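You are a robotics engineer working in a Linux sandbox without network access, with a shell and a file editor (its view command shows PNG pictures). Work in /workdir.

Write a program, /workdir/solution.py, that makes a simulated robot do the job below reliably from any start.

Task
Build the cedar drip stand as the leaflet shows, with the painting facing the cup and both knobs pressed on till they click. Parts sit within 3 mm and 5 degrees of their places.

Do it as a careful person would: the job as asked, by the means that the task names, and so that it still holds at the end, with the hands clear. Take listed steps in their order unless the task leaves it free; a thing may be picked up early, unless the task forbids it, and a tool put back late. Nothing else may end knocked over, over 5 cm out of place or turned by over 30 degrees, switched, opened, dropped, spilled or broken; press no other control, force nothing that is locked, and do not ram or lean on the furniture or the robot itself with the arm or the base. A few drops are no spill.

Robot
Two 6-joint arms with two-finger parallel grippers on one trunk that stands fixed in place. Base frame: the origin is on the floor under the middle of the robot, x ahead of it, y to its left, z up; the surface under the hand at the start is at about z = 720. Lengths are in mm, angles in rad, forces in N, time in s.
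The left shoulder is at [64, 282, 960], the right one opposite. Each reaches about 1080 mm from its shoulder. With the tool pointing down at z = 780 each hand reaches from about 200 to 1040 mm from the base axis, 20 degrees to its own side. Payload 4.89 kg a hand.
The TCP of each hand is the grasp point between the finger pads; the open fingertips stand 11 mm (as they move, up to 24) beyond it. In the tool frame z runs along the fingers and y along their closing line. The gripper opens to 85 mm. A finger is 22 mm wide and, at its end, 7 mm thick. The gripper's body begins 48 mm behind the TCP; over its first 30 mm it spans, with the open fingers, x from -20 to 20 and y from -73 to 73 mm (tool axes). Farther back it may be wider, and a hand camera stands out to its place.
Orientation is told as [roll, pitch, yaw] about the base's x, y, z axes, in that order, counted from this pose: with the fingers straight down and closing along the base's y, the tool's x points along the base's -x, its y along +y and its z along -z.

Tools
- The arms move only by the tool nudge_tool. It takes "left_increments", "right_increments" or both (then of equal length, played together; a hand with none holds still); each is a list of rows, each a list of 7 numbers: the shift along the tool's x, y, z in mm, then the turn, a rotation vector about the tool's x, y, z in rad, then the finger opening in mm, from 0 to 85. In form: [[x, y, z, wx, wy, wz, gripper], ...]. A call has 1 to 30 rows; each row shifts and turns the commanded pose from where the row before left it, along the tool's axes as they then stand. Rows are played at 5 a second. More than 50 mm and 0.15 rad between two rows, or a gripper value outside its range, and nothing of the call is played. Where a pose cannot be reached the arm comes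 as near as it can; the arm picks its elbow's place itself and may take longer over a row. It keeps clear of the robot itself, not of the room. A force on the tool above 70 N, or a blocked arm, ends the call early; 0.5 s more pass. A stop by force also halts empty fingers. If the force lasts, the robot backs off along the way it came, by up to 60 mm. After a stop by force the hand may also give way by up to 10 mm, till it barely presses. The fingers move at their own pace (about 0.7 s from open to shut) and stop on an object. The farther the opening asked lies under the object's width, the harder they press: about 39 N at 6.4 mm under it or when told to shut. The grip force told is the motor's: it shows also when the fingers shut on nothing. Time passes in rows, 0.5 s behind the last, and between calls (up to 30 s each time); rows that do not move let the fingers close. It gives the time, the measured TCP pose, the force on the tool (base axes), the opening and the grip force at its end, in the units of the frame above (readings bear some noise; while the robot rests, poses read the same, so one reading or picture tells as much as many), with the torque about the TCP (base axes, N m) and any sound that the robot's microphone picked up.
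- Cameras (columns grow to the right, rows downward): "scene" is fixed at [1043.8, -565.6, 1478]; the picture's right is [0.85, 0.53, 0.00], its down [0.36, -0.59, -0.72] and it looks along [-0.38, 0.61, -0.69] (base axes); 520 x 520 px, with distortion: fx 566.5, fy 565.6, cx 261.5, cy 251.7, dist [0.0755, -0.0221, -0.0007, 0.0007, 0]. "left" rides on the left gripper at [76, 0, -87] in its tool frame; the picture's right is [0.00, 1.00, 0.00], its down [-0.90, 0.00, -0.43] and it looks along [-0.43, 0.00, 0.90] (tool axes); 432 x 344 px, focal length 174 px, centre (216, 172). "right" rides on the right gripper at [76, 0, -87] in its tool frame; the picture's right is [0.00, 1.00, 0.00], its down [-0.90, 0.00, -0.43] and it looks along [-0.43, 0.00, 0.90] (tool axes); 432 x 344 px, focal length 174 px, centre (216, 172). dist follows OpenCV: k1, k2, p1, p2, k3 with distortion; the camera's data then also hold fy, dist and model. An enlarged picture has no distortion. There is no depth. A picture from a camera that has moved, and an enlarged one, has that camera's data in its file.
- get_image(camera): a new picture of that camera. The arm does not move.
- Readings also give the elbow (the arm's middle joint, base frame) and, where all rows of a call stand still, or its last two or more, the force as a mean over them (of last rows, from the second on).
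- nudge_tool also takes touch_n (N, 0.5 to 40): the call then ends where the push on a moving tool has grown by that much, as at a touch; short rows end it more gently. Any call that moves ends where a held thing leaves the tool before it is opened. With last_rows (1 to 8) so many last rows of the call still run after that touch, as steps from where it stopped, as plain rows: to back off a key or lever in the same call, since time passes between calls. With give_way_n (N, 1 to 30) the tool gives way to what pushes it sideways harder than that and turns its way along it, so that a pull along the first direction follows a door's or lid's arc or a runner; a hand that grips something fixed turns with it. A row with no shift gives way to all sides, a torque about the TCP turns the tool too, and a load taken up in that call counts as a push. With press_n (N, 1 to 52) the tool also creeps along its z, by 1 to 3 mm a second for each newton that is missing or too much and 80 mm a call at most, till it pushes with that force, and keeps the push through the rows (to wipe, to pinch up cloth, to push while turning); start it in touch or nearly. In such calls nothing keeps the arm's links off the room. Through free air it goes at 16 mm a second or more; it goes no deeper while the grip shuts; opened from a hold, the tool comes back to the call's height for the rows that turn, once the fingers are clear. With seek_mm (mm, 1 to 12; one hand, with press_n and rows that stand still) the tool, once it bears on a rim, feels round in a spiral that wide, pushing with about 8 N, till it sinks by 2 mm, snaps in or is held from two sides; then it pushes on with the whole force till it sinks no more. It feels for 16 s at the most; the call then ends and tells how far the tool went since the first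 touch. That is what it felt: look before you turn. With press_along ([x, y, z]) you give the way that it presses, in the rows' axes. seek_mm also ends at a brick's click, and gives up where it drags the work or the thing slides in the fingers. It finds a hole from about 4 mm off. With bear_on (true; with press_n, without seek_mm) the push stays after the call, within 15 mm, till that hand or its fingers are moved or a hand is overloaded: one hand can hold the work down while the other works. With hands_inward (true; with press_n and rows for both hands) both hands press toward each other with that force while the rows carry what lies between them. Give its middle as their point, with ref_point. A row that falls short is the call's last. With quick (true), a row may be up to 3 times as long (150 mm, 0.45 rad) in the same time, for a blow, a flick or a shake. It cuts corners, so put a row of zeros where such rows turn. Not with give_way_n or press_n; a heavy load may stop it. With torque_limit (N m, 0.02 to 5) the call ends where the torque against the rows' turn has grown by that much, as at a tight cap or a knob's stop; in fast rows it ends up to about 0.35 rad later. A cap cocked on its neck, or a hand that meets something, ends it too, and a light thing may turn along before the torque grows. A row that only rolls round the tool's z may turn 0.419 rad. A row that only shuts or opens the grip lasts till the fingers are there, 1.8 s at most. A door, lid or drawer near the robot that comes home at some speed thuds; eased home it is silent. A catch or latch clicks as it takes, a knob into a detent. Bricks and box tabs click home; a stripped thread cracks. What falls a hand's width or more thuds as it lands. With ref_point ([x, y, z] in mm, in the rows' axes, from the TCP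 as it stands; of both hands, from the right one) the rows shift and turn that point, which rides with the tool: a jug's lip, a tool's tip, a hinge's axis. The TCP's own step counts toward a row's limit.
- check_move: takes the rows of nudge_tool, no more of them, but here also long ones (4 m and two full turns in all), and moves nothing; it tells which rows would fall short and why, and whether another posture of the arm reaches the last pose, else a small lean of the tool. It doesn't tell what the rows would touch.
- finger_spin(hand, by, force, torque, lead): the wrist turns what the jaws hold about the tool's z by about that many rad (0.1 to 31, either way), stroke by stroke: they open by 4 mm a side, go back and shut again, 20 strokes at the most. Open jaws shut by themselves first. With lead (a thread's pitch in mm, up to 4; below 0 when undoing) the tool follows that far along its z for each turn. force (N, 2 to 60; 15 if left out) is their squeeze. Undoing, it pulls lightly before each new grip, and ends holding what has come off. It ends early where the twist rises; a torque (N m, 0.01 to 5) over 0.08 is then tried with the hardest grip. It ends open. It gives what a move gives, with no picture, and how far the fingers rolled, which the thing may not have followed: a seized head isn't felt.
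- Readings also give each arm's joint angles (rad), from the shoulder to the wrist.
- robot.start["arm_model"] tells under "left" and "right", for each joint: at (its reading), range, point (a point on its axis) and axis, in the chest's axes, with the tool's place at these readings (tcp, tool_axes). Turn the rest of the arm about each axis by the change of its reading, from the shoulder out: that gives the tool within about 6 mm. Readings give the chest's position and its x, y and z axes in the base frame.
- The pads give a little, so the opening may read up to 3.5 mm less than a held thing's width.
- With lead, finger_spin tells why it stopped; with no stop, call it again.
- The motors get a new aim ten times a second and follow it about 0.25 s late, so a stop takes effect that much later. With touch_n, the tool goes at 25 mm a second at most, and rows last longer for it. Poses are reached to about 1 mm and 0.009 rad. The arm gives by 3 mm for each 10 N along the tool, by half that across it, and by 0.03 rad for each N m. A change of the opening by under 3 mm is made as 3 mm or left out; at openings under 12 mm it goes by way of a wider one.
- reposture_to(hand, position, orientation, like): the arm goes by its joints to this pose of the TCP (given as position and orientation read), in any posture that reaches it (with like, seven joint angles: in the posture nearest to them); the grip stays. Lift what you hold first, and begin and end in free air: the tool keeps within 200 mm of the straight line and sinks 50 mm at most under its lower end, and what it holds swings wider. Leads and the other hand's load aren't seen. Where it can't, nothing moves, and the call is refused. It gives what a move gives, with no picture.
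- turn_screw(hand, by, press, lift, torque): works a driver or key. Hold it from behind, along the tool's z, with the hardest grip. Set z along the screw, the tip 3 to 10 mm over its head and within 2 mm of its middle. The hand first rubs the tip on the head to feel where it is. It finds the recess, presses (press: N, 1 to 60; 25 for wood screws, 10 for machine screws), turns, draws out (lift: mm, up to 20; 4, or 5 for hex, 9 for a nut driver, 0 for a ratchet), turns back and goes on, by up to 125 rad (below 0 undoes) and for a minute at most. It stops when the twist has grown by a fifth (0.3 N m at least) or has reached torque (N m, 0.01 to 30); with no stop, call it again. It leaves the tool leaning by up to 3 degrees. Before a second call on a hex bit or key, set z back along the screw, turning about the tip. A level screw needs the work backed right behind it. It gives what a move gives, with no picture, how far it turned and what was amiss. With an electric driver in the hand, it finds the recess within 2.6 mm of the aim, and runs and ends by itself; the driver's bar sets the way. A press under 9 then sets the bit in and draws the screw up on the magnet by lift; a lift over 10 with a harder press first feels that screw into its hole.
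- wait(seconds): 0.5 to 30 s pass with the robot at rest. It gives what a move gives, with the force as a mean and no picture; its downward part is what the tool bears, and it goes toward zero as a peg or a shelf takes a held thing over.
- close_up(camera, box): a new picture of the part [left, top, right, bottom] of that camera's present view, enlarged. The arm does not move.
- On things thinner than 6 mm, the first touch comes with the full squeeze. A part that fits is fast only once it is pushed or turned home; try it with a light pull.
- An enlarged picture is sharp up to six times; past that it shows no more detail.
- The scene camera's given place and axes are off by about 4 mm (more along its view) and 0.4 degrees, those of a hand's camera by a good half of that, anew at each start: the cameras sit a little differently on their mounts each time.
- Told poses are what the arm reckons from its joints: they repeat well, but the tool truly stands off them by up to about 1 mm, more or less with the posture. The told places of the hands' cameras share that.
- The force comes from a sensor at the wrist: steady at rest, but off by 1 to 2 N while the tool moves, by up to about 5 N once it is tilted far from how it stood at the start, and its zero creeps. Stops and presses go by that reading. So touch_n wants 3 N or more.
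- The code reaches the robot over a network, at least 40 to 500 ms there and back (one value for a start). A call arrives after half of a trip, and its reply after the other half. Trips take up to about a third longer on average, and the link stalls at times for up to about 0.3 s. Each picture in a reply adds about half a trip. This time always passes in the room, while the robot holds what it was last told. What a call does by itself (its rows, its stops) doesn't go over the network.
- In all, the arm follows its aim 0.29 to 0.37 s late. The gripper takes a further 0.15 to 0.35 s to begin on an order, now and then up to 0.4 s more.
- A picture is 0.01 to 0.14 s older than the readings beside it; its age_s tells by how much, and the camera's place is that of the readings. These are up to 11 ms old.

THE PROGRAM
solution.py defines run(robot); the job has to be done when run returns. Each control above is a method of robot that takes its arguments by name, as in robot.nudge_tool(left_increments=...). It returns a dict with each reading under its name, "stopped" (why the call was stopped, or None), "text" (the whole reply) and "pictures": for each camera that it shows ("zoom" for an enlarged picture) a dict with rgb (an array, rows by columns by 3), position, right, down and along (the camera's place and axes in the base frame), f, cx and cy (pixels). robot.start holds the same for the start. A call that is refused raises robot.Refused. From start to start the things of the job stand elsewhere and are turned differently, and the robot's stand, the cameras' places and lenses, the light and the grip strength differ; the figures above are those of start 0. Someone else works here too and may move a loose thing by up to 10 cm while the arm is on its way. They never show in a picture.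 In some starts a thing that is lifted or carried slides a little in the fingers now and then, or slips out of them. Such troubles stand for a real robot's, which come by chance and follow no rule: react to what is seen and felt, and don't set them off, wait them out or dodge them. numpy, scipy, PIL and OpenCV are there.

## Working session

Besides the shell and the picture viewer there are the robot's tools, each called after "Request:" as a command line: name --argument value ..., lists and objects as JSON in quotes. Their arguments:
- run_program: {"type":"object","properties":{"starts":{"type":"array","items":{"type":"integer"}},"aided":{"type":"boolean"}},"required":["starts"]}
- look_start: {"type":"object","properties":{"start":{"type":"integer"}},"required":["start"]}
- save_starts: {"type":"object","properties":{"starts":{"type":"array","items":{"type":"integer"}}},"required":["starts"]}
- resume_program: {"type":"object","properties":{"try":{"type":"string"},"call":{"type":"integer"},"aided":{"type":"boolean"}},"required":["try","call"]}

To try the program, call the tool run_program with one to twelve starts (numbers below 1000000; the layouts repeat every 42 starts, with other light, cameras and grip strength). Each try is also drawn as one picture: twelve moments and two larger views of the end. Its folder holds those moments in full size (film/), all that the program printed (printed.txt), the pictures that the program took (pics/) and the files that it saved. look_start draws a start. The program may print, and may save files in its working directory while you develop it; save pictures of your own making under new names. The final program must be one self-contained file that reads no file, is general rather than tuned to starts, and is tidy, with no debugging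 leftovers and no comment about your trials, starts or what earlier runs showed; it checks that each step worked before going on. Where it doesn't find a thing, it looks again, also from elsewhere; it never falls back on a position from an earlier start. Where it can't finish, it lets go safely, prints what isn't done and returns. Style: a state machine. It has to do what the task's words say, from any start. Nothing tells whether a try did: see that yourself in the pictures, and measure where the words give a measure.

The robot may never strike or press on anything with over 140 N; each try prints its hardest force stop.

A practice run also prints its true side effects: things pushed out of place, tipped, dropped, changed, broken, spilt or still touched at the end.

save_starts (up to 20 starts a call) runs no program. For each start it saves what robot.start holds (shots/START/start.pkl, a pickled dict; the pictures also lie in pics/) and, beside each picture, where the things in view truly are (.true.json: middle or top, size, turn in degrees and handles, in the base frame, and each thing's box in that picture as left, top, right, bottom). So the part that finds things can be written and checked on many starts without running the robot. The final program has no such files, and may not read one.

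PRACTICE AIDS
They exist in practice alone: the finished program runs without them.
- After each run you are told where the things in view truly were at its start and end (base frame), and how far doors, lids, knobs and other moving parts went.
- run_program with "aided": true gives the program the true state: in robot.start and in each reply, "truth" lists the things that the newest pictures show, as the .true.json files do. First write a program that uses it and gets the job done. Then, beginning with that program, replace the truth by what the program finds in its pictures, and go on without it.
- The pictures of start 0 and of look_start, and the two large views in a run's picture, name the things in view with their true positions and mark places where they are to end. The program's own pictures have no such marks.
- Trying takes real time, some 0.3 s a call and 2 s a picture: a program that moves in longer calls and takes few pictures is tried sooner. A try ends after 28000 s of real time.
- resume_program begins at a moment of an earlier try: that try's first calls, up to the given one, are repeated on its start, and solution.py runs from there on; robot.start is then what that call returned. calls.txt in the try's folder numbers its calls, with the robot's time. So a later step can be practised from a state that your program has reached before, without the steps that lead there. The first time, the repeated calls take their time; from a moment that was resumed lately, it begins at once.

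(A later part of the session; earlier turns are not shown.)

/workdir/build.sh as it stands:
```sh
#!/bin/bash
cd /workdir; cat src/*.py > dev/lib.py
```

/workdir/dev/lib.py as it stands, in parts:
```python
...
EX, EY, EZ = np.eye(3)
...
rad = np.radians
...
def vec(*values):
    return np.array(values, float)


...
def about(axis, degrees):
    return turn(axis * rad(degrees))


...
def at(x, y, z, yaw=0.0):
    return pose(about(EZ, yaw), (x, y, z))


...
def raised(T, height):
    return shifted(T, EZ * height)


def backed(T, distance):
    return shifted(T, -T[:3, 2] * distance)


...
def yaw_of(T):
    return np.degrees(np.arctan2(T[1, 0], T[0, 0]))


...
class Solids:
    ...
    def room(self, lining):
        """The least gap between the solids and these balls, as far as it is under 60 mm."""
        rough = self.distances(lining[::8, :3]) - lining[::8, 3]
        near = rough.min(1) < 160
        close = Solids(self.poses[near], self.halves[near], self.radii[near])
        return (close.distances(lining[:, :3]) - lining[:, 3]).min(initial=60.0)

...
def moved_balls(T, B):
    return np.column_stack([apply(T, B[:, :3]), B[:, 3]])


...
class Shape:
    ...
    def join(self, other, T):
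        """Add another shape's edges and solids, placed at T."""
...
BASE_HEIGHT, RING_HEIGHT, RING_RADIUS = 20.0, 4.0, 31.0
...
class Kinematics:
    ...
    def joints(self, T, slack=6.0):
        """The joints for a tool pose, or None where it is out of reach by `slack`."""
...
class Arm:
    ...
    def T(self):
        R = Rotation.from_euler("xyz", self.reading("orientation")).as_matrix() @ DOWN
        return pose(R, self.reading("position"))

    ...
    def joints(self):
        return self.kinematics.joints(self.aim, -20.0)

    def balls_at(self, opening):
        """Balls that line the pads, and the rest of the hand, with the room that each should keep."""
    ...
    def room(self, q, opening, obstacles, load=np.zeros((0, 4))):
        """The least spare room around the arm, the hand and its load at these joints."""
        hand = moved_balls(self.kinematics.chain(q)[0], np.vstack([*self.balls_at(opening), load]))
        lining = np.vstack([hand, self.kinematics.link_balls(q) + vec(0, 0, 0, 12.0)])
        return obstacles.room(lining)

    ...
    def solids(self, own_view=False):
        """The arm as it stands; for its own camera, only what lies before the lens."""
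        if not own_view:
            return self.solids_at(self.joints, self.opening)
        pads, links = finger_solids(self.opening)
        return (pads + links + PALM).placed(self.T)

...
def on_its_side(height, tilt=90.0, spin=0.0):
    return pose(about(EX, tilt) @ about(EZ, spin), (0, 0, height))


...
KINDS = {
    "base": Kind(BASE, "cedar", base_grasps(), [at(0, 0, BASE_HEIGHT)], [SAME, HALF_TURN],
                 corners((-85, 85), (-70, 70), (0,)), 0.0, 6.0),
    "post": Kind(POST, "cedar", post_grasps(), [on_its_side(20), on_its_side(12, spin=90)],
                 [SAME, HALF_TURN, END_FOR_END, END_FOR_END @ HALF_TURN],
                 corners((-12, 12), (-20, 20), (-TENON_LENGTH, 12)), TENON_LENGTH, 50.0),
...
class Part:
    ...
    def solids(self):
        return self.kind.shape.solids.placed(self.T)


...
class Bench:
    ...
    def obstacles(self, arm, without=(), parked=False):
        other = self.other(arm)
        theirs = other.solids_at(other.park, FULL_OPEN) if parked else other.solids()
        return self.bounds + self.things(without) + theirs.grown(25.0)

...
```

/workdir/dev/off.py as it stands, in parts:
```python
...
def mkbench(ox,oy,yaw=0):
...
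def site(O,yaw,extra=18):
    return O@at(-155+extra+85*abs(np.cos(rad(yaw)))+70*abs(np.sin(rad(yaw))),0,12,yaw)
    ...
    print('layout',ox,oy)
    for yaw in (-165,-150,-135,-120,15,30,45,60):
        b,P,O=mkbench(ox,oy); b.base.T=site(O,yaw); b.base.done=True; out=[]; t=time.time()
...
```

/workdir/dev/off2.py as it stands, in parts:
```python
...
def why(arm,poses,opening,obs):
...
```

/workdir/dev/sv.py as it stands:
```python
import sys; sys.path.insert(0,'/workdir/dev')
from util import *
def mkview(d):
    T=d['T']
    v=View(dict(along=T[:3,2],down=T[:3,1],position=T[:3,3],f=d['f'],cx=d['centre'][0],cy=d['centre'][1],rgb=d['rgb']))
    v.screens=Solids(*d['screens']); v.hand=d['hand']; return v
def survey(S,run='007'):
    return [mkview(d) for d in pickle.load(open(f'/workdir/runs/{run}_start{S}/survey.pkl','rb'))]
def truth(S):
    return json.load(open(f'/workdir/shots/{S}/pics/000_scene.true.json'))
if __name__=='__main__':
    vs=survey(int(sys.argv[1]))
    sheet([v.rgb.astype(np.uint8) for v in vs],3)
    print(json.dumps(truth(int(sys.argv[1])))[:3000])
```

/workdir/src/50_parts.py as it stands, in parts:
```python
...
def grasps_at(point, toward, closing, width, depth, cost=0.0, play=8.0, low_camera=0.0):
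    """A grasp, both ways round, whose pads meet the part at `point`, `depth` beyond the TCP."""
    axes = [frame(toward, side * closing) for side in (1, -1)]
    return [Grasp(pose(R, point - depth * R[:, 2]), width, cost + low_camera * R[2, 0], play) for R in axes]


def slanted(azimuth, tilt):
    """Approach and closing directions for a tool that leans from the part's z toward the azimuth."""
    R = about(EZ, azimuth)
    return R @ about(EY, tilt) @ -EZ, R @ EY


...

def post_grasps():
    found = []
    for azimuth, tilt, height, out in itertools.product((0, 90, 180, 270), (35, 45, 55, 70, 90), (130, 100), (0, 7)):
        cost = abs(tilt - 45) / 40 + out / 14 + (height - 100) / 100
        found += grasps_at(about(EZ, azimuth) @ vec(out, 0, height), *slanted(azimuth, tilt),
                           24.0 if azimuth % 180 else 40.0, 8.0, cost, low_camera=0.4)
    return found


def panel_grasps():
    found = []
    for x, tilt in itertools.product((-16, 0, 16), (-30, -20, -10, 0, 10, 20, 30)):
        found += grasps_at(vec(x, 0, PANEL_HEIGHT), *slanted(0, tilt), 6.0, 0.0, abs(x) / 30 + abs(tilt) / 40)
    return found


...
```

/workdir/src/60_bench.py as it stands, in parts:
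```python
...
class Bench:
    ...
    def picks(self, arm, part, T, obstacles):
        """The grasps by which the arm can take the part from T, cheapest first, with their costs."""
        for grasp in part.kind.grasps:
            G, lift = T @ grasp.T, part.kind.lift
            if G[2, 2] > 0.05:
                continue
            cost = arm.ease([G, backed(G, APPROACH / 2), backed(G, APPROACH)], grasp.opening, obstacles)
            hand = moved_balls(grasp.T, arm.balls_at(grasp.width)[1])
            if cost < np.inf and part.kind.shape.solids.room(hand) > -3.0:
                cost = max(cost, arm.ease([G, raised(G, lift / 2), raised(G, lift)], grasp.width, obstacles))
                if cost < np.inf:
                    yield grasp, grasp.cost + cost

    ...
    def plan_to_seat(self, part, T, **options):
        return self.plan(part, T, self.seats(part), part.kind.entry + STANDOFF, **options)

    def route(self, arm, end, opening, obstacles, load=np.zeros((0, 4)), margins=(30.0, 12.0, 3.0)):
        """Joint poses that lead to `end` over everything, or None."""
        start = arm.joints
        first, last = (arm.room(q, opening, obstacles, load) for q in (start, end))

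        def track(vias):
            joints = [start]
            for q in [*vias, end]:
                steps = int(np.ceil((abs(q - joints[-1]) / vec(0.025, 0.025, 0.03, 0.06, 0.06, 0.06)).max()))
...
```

```bash
cd /workdir && python - <<'EOF'
p='src/50_parts.py'; s=open(p).read()
old=s[s.index('def post_grasps():'):s.index('def panel_grasps():')]
s=s.replace(old,'''def post_grasps():
    found = []
    for azimuth, tilt, height, out in itertools.product((0, 90, 180, 270), (38, 46, 55, 70, 90), (135, 110), (4, 12)):
        cost = abs(tilt - 46) / 40 + out / 30 + (height - 110) / 100
        found += grasps_at(about(EZ, azimuth) @ vec(out, 0, height), *slanted(azimuth, tilt),
                           24.0 if azimuth % 180 else 40.0, 8.0, cost, 6.0, low_camera=0.2)
    return found


''')
open(p,'w').write(s)
p='src/60_bench.py'; s=open(p).read()
s=s.replace("room(hand) > -3.0","room(hand) > -3.2")
open(p,'w').write(s)
EOF
./build.sh; cd dev; sed -i 's/for yaw in (-165,-150,-135,-120,15,30,45,60):/for yaw in (-170,-160,-150,-140,-130,30,45):/' off.py; python off.py
```

```text
layout 685 -120
   -170 r1.7 r0.5 r0.0 l0.4 l0.4 r1.9 r1.9 l0.2 1.0s
   -160 r1.7 r0.5 r0.0 l0.4 l0.4 r1.9 r1.9 l0.2 1.0s
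   -150 r1.7 r0.9 r0.0 l0.4 l0.4 r1.9 r1.9 l0.2 1.0s
   -140   -  r0.2 l0.6 l0.5 l0.5 r1.9 r1.9 l0.2 1.0s
   -130   -  r0.2 r0.1 l0.1 l0.5 r1.9 r1.9 l0.2 1.0s
     30 r2.1 r0.2 r0.2 r0.2 l0.3 r1.9 r1.9 l0.7 1.5s
     45 r1.6 r0.2 r0.2 r0.2 l0.3 r1.9 r1.9 l0.7 1.4s
layout 700 85
   -170 l1.3 r0.5 l0.0 l0.2 l0.4 r1.9 r1.9 l0.2 1.0s
   -160 l1.7 r0.5 l0.0 l0.2 l0.4 r1.9 r1.9 l0.2 1.0s
   -150   -  r0.5 l0.0 l0.2 l0.4 r1.9 r1.9 l0.2 1.1s
   -140 r1.2 r0.4 l0.1 l0.2 l0.4 r2.0 r1.9 l0.2 1.1s
   -130 r1.2 r0.4 l0.1 l0.2 l0.5 r2.0 r1.9 l0.2 1.0s
     30 r1.1   -  l0.2 l0.1 l0.3 r1.9 r1.9 l0.4 1.3s
     45 r1.1 r0.5 l0.2 l0.1 l0.3 r1.9 r1.9 l0.4 1.1s
layout 790 30
   -170   -  r0.5 l0.2 l0.2 l0.4   -  r1.9 l0.2 0.9s
   -160   -  r0.5 l0.2 l0.2 l0.4   -  r1.9 l0.2 0.9s
   -150   -  r0.5 l0.3 l0.2 l0.4   -  r1.9 l0.2 0.8s
   -140 r1.7 r0.4 l0.3 l0.2 l0.4   -  r1.9 l0.2 0.8s
   -130 r1.6 r0.8 l0.3 l0.2 l0.5   -  r1.9 l0.2 0.9s
     30 r1.4   -  l0.4 l0.4 l0.3   -  r1.9 l0.7 0.9s
     45 r1.4 r0.5 l0.4 l0.9 l0.3   -  r1.9 l0.7 1.5s
layout 835 -65
   -170   -  r0.5 r0.0 l0.2 l0.6   -  r1.9 l0.2 0.7s
   -160   -  r0.5 r0.1 l0.2 l0.7   -  r1.9 l0.2 0.8s
   -150   -  r0.5 r0.2 l0.2 l0.7   -  r1.9 l0.2 0.7s
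   -140   -  r0.6 r0.3 l0.2 l0.8   -  r1.9 l0.2 0.8s
   -130   -    -  r0.4 l0.2 l0.9   -  r1.9 l0.2 0.8s
     30 r2.1 r0.8 r0.4   -  l0.5   -  r2.2 r0.9 1.7s
     45   -  r0.5 r0.3   -  l0.4   -  r2.1 r0.9 1.7s
layout 780 -120
   -170   -  r0.5 r0.0 l0.4 l0.6   -  r1.9 l0.2 0.7s
   -160 r1.7 r0.5 r0.0 l0.4 l0.6   -  r1.9 l0.2 0.8s
   -150 r1.7 r0.9 r0.0 l0.4 l0.6   -  r1.9 l0.2 0.7s
   -140   -  r0.2 r0.1 l0.4 l0.7   -  r1.9 l0.2 0.7s
   -130   -  r0.2 r0.1 l0.5 l0.9   -  r1.9 l0.2 0.7s
     30 r2.1 r0.2 r0.2 r0.2 l0.3   -  r1.9 r0.4 1.6s
     45 r1.8 r0.3 r0.2 r0.2 l0.3   -  r1.9 r0.4 1.6s
layout 835 90
   -170   -  r0.5 l0.2 l0.2 l0.4   -  r2.2 l0.2 0.7s
   -160   -  r0.5 l0.3 l0.2 l0.4   -  r2.2 l0.2 0.7s
   -150   -  r0.5 l0.4 l0.2 l0.5   -  r2.2 l0.2 0.8s
   -140   -    -  l0.5 l0.2 l0.6   -  r2.2 l0.2 0.9s
   -130   -    -  l0.5 l0.2 l0.6   -  r2.2 l0.2 0.8s
     30 r1.1   -  l0.4 l0.5 l0.3   -  r2.2 l0.8 0.9s
     45   -    -  l0.4 l0.9 l0.3   -    -  l0.8 1.3s
```

```bash
cd /workdir/dev && cat > off3.py <<'EOF'
from off2 import *
for ox,oy,yaw in ((790,30,-150),(835,90,-150),(685,-120,-140)):
  print(ox,oy,yaw)
  b,P,O=mkbench(ox,oy); b.base.T=site(O,yaw); b.base.done=True
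  arm=b.arms[1]; p=P['first post']; obs=b.obstacles(arm,[p],True)
  for g in p.kind.grasps:
    G=p.T@g.T
    if G[2,2]>-.3 or g.width>30 or g.T[2,0]<0 or g.T[2,2]>-.4: continue
    own=p.kind.shape.solids.room(moved_balls(g.T,arm.balls_at(g.width)[1]))
    out=[]
    for q in ('first post','second post'):
        Q=b.base.T@P[q].seat@g.T; out.append(why(arm,[Q,backed(Q,55),raised(Q,53)],g.opening,obs))
    print(f'{np.degrees(np.arccos(-g.T[2,2])):.0f} {g.T[:3,3].round()} own {own:.1f} |',why(arm,[G,backed(G,55),raised(G,50)],g.opening,obs),'|',' | '.join(out),np.degrees(arm.kinematics.joints(G,-50)[5]) if arm.kinematics.joints(G,-50) is not None else None)
EOF
python off3.py
```

```text
790 30 -150
46 [ -0. -10. 116.] own -2.8 | hand0 -0.8 s16 [  8. -44. -28.] | ik0 | ok 37 3.9067499892109674
38 [ -0.  -9. 116.] own -3.6 | hand0 -6.2 s4 [ 82.   1. -99.] | ik0 | ok 53 3.4920136255416074
55 [ -0. -11. 115.] own -2.3 | ok 2 | ik0 | ok 20 4.21673758393631
46 [ -0. -10. 141.] own -2.1 | ok 0 | ik0 | ok 60 4.091011160223192
46 [ -0. -18. 116.] own -1.6 | ok 1 | ik0 | ok 34 3.9067499892109674
38 [ -0.  -9. 141.] own -2.3 | link0 -2.0 s11 [  31.   -2. -242.] | ik0 | ok 75 3.6642422666488246
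38 [ -0. -17. 116.] own -2.3 | link0 -0.1 s11 [  62.   -4. -242.] | ik0 | ok 50 3.4920136255416074
55 [ -0. -11. 140.] own -1.9 | ok 2 | ik0 | ok 42 4.404970560797006
55 [ -0. -19. 115.] own 1.1 | ok 4 | ik0 | ok 17 4.21673758393631
46 [ -0. -18. 141.] own -0.3 | ok 0 | ik0 | ok 57 4.091011160223192
38 [ -0. -17. 141.] own -0.1 | link0 -2.0 s11 [  31.   -2. -242.] | ik0 | ok 73 3.6642422666488246
55 [ -0. -19. 140.] own 1.4 | ok 2 | ik0 | ok 40 4.404970560797006
835 90 -150
46 [ -0. -10. 116.] own -2.8 | hand0 -0.8 s16 [  8. -44. -28.] | ik0 | ok 37 7.669171685001597
38 [ -0.  -9. 116.] own -3.6 | hand0 -6.2 s4 [ 82.   1. -99.] | ik0 | ok 53 6.833195142485207
55 [ -0. -11. 115.] own -2.3 | ok 2 | ik0 | ok 20 8.31130597886218
46 [ -0. -10. 141.] own -2.1 | ok 1 | ik0 | ok 60 7.992488008271561
46 [ -0. -18. 116.] own -1.6 | ok 5 | ik0 | ok 34 7.669171685001597
38 [ -0.  -9. 141.] own -2.3 | link0 -1.8 s11 [   0.   -0. -267.] | ik0 | ok 75 7.133485211449003
38 [ -0. -17. 116.] own -2.3 | link1 -0.1 s11 [  -0.    0. -267.] | ik0 | ok 50 6.833195142485207
55 [ -0. -11. 140.] own -1.9 | ok 2 | ik0 | ok 42 8.64437692618979
55 [ -0. -19. 115.] own 1.1 | ok 8 | ik0 | ok 17 8.31130597886218
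46 [ -0. -18. 141.] own -0.3 | ok 4 | ik0 | ok 57 7.992488008271561
38 [ -0. -17. 141.] own -0.1 | link0 -0.5 s11 [   0.   -0. -267.] | ik0 | ok 73 7.133485211449003
55 [ -0. -19. 140.] own 1.4 | ok 8 | ik0 | ok 40 8.64437692618979
685 -120 -140
46 [ -0. -10. 116.] own -2.8 | hand0 -0.8 s16 [  8. -44. -28.] | ok 51 | ok 41 -9.54004846650708
38 [ -0.  -9. 116.] own -3.6 | hand0 -6.2 s4 [ 82.   1. -99.] | ok 76 | ok 55 -8.679649661686144
55 [ -0. -11. 115.] own -2.3 | link0 -25.9 s11 [ 123.   22. -242.] | ok 22 | ok 27 -10.09834815529248
46 [ -0. -10. 141.] own -2.1 | link0 -25.7 s12 [ 123.   22. -242.] | ok 64 | ok 62 -10.156795255914652
46 [ -0. -18. 116.] own -1.6 | link0 -22.6 s12 [ 123.   21. -242.] | ok 48 | ok 39 -9.54004846650708
38 [ -0.  -9. 141.] own -2.3 | link0 -24.2 s12 [ 123.   20. -242.] | ok 89 | ok 72 -9.282840083995554
38 [ -0. -17. 116.] own -2.3 | link0 -22.9 s12 [ 124.   19. -242.] | ok 73 | ok 50 -8.679649661686144
55 [ -0. -11. 140.] own -1.9 | link0 -24.6 s11 [  98.   19. -242.] | ok 35 | ok 46 -10.69835953531137
55 [ -0. -19. 115.] own 1.1 | link0 -25.9 s11 [ 123.   22. -242.] | ok 19 | ok 25 -10.09834815529248
46 [ -0. -18. 141.] own -0.3 | link0 -23.7 s12 [ 123.   22. -242.] | ok 60 | ok 61 -10.156795255914652
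38 [ -0. -17. 141.] own -0.1 | link0 -24.2 s12 [ 123.   20. -242.] | ok 85 | ok 67 -9.282840083995554
55 [ -0. -19. 140.] own 1.4 | link0 -24.4 s11 [  98.   19. -242.] | ok 32 | ok 45 -10.69835953531137
```

```bash
cd /workdir && python - <<'EOF'
p='src/60_bench.py'; s=open(p).read()
s=s.replace('''    def route(self, arm''','''    def sites(self):
        """Poses for the base between the trays, the handiest first."""
        toward = self.middle[:3, 3] - self.arms[1].kinematics.foot
        handy = np.degrees(np.arctan2(toward[1], toward[0])) + 15 - yaw_of(self.middle)
        options = itertools.product((180, 0), range(-40, 41, 8), (16, 44))
        for flip, swing, space in sorted(options, key=lambda o: abs(o[1]) + o[2] / 2 - o[0] / 9):
            yaw = handy + flip + swing
            depth = 85 * abs(np.cos(rad(yaw))) + 70 * abs(np.sin(rad(yaw)))
            yield self.middle @ at(depth + space - 155, 0, BASE_HEIGHT, yaw)

    def rehearse(self, site, limit):
        """The cost of building the stand at this site, as far as it stays under the limit."""
        saved = [(part.T, part.done) for part in self.parts]
        self.base.T, total = site, 0.0
        for part in self.parts[1:]:
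            if part.T is not None and part.kind is not KINDS["knob"] and total < limit:
                plan = self.plan_to_seat(part, part.T, enough=0.6) or self.plan_with_twin(part)
                total += plan.cost if plan else 2.0 if part.kind.round else 4.0
            part.T, part.done = site @ part.seat, True
        for part, (T, done) in zip(self.parts, saved):
            part.T, part.done = T, done
        return total

    def twins(self, part):
        return [p for p in self.parts if p.kind is part.kind and p is not part and not p.done and p.T is not None]

    def plan_with_twin(self, part):
        """Let the part change places with one of the same kind, if that one can be built in."""
        for twin in self.twins(part):
            part.T, twin.T = twin.T, part.T
            plan = self.plan_to_seat(part, part.T)
            if plan:
                return plan
            part.T, twin.T = twin.T, part.T
        return None

    def route(self, arm''')
open(p,'w').write(s)
EOF
./build.sh; cd dev; cat > off4.py <<'EOF'
from off import *
for ox,oy in ((685,-120),(685,-65),(700,85),(735,-80),(790,30),(835,-65),(780,-120),(785,85),(835,20),(835,90),(835,-120)):
    b,P,O=mkbench(ox,oy); P['cup'].T=O@at(-190,330,-8); P['second knob'].T=O@at(100,-170,0,200)@on_its_side(11.2,86)
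    P['first post'].T,P['second post'].T=P['second post'].T,P['first post'].T
    t=time.time(); out=[]
    for s in list(b.sites())[:26]:
        out.append(f'{yaw_of(s):.0f}/{s[0,3]-ox:.0f}:{b.rehearse(s,99):.1f}')
    print(ox,oy,' '.join(out),f'{time.time()-t:.0f}s')
EOF
python off4.py
```

```text
685 -120 -139/-29:3.7 -147/-30:5.8 -131/-30:3.2 -139/-1:3.2 -155/-33:5.7 -123/-34:3.7 41/-29:6.2 -147/-2:3.2 -131/-2:3.2 -163/-38:5.7 -115/-39:6.6 33/-30:3.8 49/-30:6.1 -155/-5:6.4 -123/-6:6.0 -171/-44:5.6 -107/-47:9.2 41/-1:5.9 25/-33:4.4 57/-34:6.0 -163/-10:5.8 -115/-11:6.6 -179/-53:5.6 -99/-56:9.3 33/-2:3.3 49/-2:5.8 14s
685 -65 -135/-29:3.5 -143/-29:4.0 -127/-32:3.5 -135/-1:3.5 -151/-31:4.4 -119/-36:4.8 45/-29:6.3 -143/-1:3.4 -127/-4:3.7 -159/-35:4.3 -111/-43:6.9 37/-29:4.8 53/-32:6.2 -151/-3:3.9 -119/-8:6.2 -167/-41:4.3 -103/-51:9.3 45/-1:6.6 29/-31:3.8 61/-36:6.2 -159/-7:4.3 -111/-15:6.9 -175/-49:4.2 -95/-61:9.7 37/-1:4.0 53/-4:6.5 10s
700 85 -127/-32:2.9 -135/-29:2.9 -119/-37:3.2 -127/-4:2.9 -143/-29:2.9 -111/-43:7.1 53/-32:3.1 -135/-1:2.9 -119/-9:6.3 -151/-31:3.6 -103/-52:7.9 45/-29:2.8 61/-37:6.0 -143/-1:3.1 -111/-15:6.8 -159/-34:3.4 -95/-62:9.8 53/-4:2.8 37/-29:3.2 69/-43:6.1 -151/-3:5.6 -103/-24:6.9 -167/-40:3.1 -87/-64:9.9 45/-1:2.9 61/-9:3.4 15s
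735 -80 -138/-29:3.5 -146/-29:5.0 -130/-31:3.9 -138/-1:3.6 -154/-32:4.3 -122/-34:6.7 42/-29:6.0 -146/-1:3.3 -130/-3:6.3 -162/-37:4.2 -114/-40:6.9 34/-29:4.0 50/-31:6.0 -154/-4:4.6 -122/-6:6.5 -170/-43:4.3 -106/-48:9.2 42/-1:6.0 26/-32:4.1 58/-34:5.9 -162/-9:5.0 -114/-12:7.1 -178/-52:4.5 -98/-57:9.6 34/-1:3.5 50/-3:6.0 16s
790 30 -133/-30:3.8 -141/-29:3.8 -125/-33:6.7 -133/-2:7.1 -149/-30:6.3 -117/-38:6.9 47/-30:4.6 -141/-1:7.2 -125/-5:7.0 -157/-34:6.2 -109/-45:7.3 39/-29:4.5 55/-33:6.0 -149/-2:6.8 -117/-10:7.1 -165/-39:6.2 -101/-54:9.8 47/-2:5.3 31/-30:6.9 63/-38:7.6 -157/-6:6.6 -109/-17:7.3 -173/-46:6.1 -93/-64:10.0 39/-1:7.7 55/-5:7.9 16s
835 -65 -140/-29:6.7 -148/-30:5.2 -132/-30:6.9 -140/-1:10.2 -156/-33:7.4 -124/-33:10.4 40/-29:7.1 -148/-2:9.9 -132/-2:10.1 -164/-38:7.3 -116/-39:10.5 32/-30:7.2 48/-30:7.3 -156/-5:8.0 -124/-5:10.1 -172/-45:7.3 -108/-46:11.3 40/-1:8.8 24/-33:10.8 56/-33:7.8 -164/-10:8.0 -116/-11:10.6 180/-54:7.3 -100/-55:10.4 32/-2:8.5 48/-2:9.3 20s
780 -120 -142/-29:3.8 -150/-31:6.0 -134/-30:6.2 -142/-1:6.3 -158/-34:5.9 -126/-32:6.6 38/-29:5.9 -150/-3:3.7 -134/-2:6.4 -166/-40:5.9 -118/-37:6.8 30/-31:3.4 46/-30:5.8 -158/-6:6.0 -126/-4:6.9 -174/-48:6.0 -110/-44:7.3 38/-1:6.1 22/-34:7.2 54/-32:5.8 -166/-12:6.1 -118/-9:6.9 178/-51:6.5 -102/-52:9.6 30/-3:3.6 46/-2:6.1 16s
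785 85 -130/-31:6.4 -138/-29:5.8 -122/-35:6.5 -130/-3:9.1 -146/-29:5.7 -114/-40:6.8 50/-31:3.7 -138/-1:6.1 -122/-7:6.6 -154/-32:5.7 -106/-48:7.6 42/-29:6.4 58/-35:7.1 -146/-1:5.8 -114/-12:6.7 -162/-37:3.1 -98/-58:9.8 50/-3:7.5 34/-29:6.4 66/-40:9.1 -154/-4:5.7 -106/-20:6.9 -170/-43:2.5 -90/-69:9.9 42/-1:6.8 58/-7:7.0 16s
835 20 -135/-29:7.3 -143/-29:7.6 -127/-32:7.1 -135/-1:9.8 -151/-31:7.2 -119/-36:7.6 45/-29:8.4 -143/-1:9.8 -127/-4:7.6 -159/-35:7.1 -111/-43:7.7 37/-29:8.1 53/-32:10.8 -151/-3:7.1 -119/-8:7.5 -167/-41:7.2 -103/-51:10.3 45/-1:11.5 29/-31:11.3 61/-36:10.7 -159/-7:7.1 -111/-15:9.6 -175/-49:6.6 -95/-61:10.4 37/-1:8.9 53/-4:11.3 22s
835 90 -132/-30:9.5 -140/-29:9.4 -124/-34:9.5 -132/-2:9.8 -148/-30:6.2 -116/-39:7.4 48/-30:10.3 -140/-1:9.7 -124/-6:10.2 -156/-33:6.0 -108/-47:7.7 40/-29:7.9 56/-34:10.3 -148/-2:7.2 -116/-11:11.1 -164/-38:5.9 -100/-56:9.9 48/-2:10.5 32/-30:7.5 64/-39:10.2 -156/-5:6.7 -108/-19:8.5 -172/-45:5.7 -92/-67:10.0 40/-1:10.6 56/-6:10.4 22s
835 -120 -144/-29:9.6 -152/-31:6.8 -136/-29:9.6 -144/-1:9.7 -160/-35:6.9 -128/-32:9.8 36/-29:7.4 -152/-3:8.0 -136/-1:9.8 -168/-41:7.7 -120/-36:10.4 28/-31:7.2 44/-29:7.6 -160/-7:12.6 -128/-4:9.8 -176/-49:9.5 -112/-42:10.7 36/-1:7.8 20/-35:10.9 52/-32:8.2 -168/-13:12.4 -120/-8:10.5 176/-49:9.1 -104/-51:13.0 28/-3:7.8 44/-1:8.7 21s
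```

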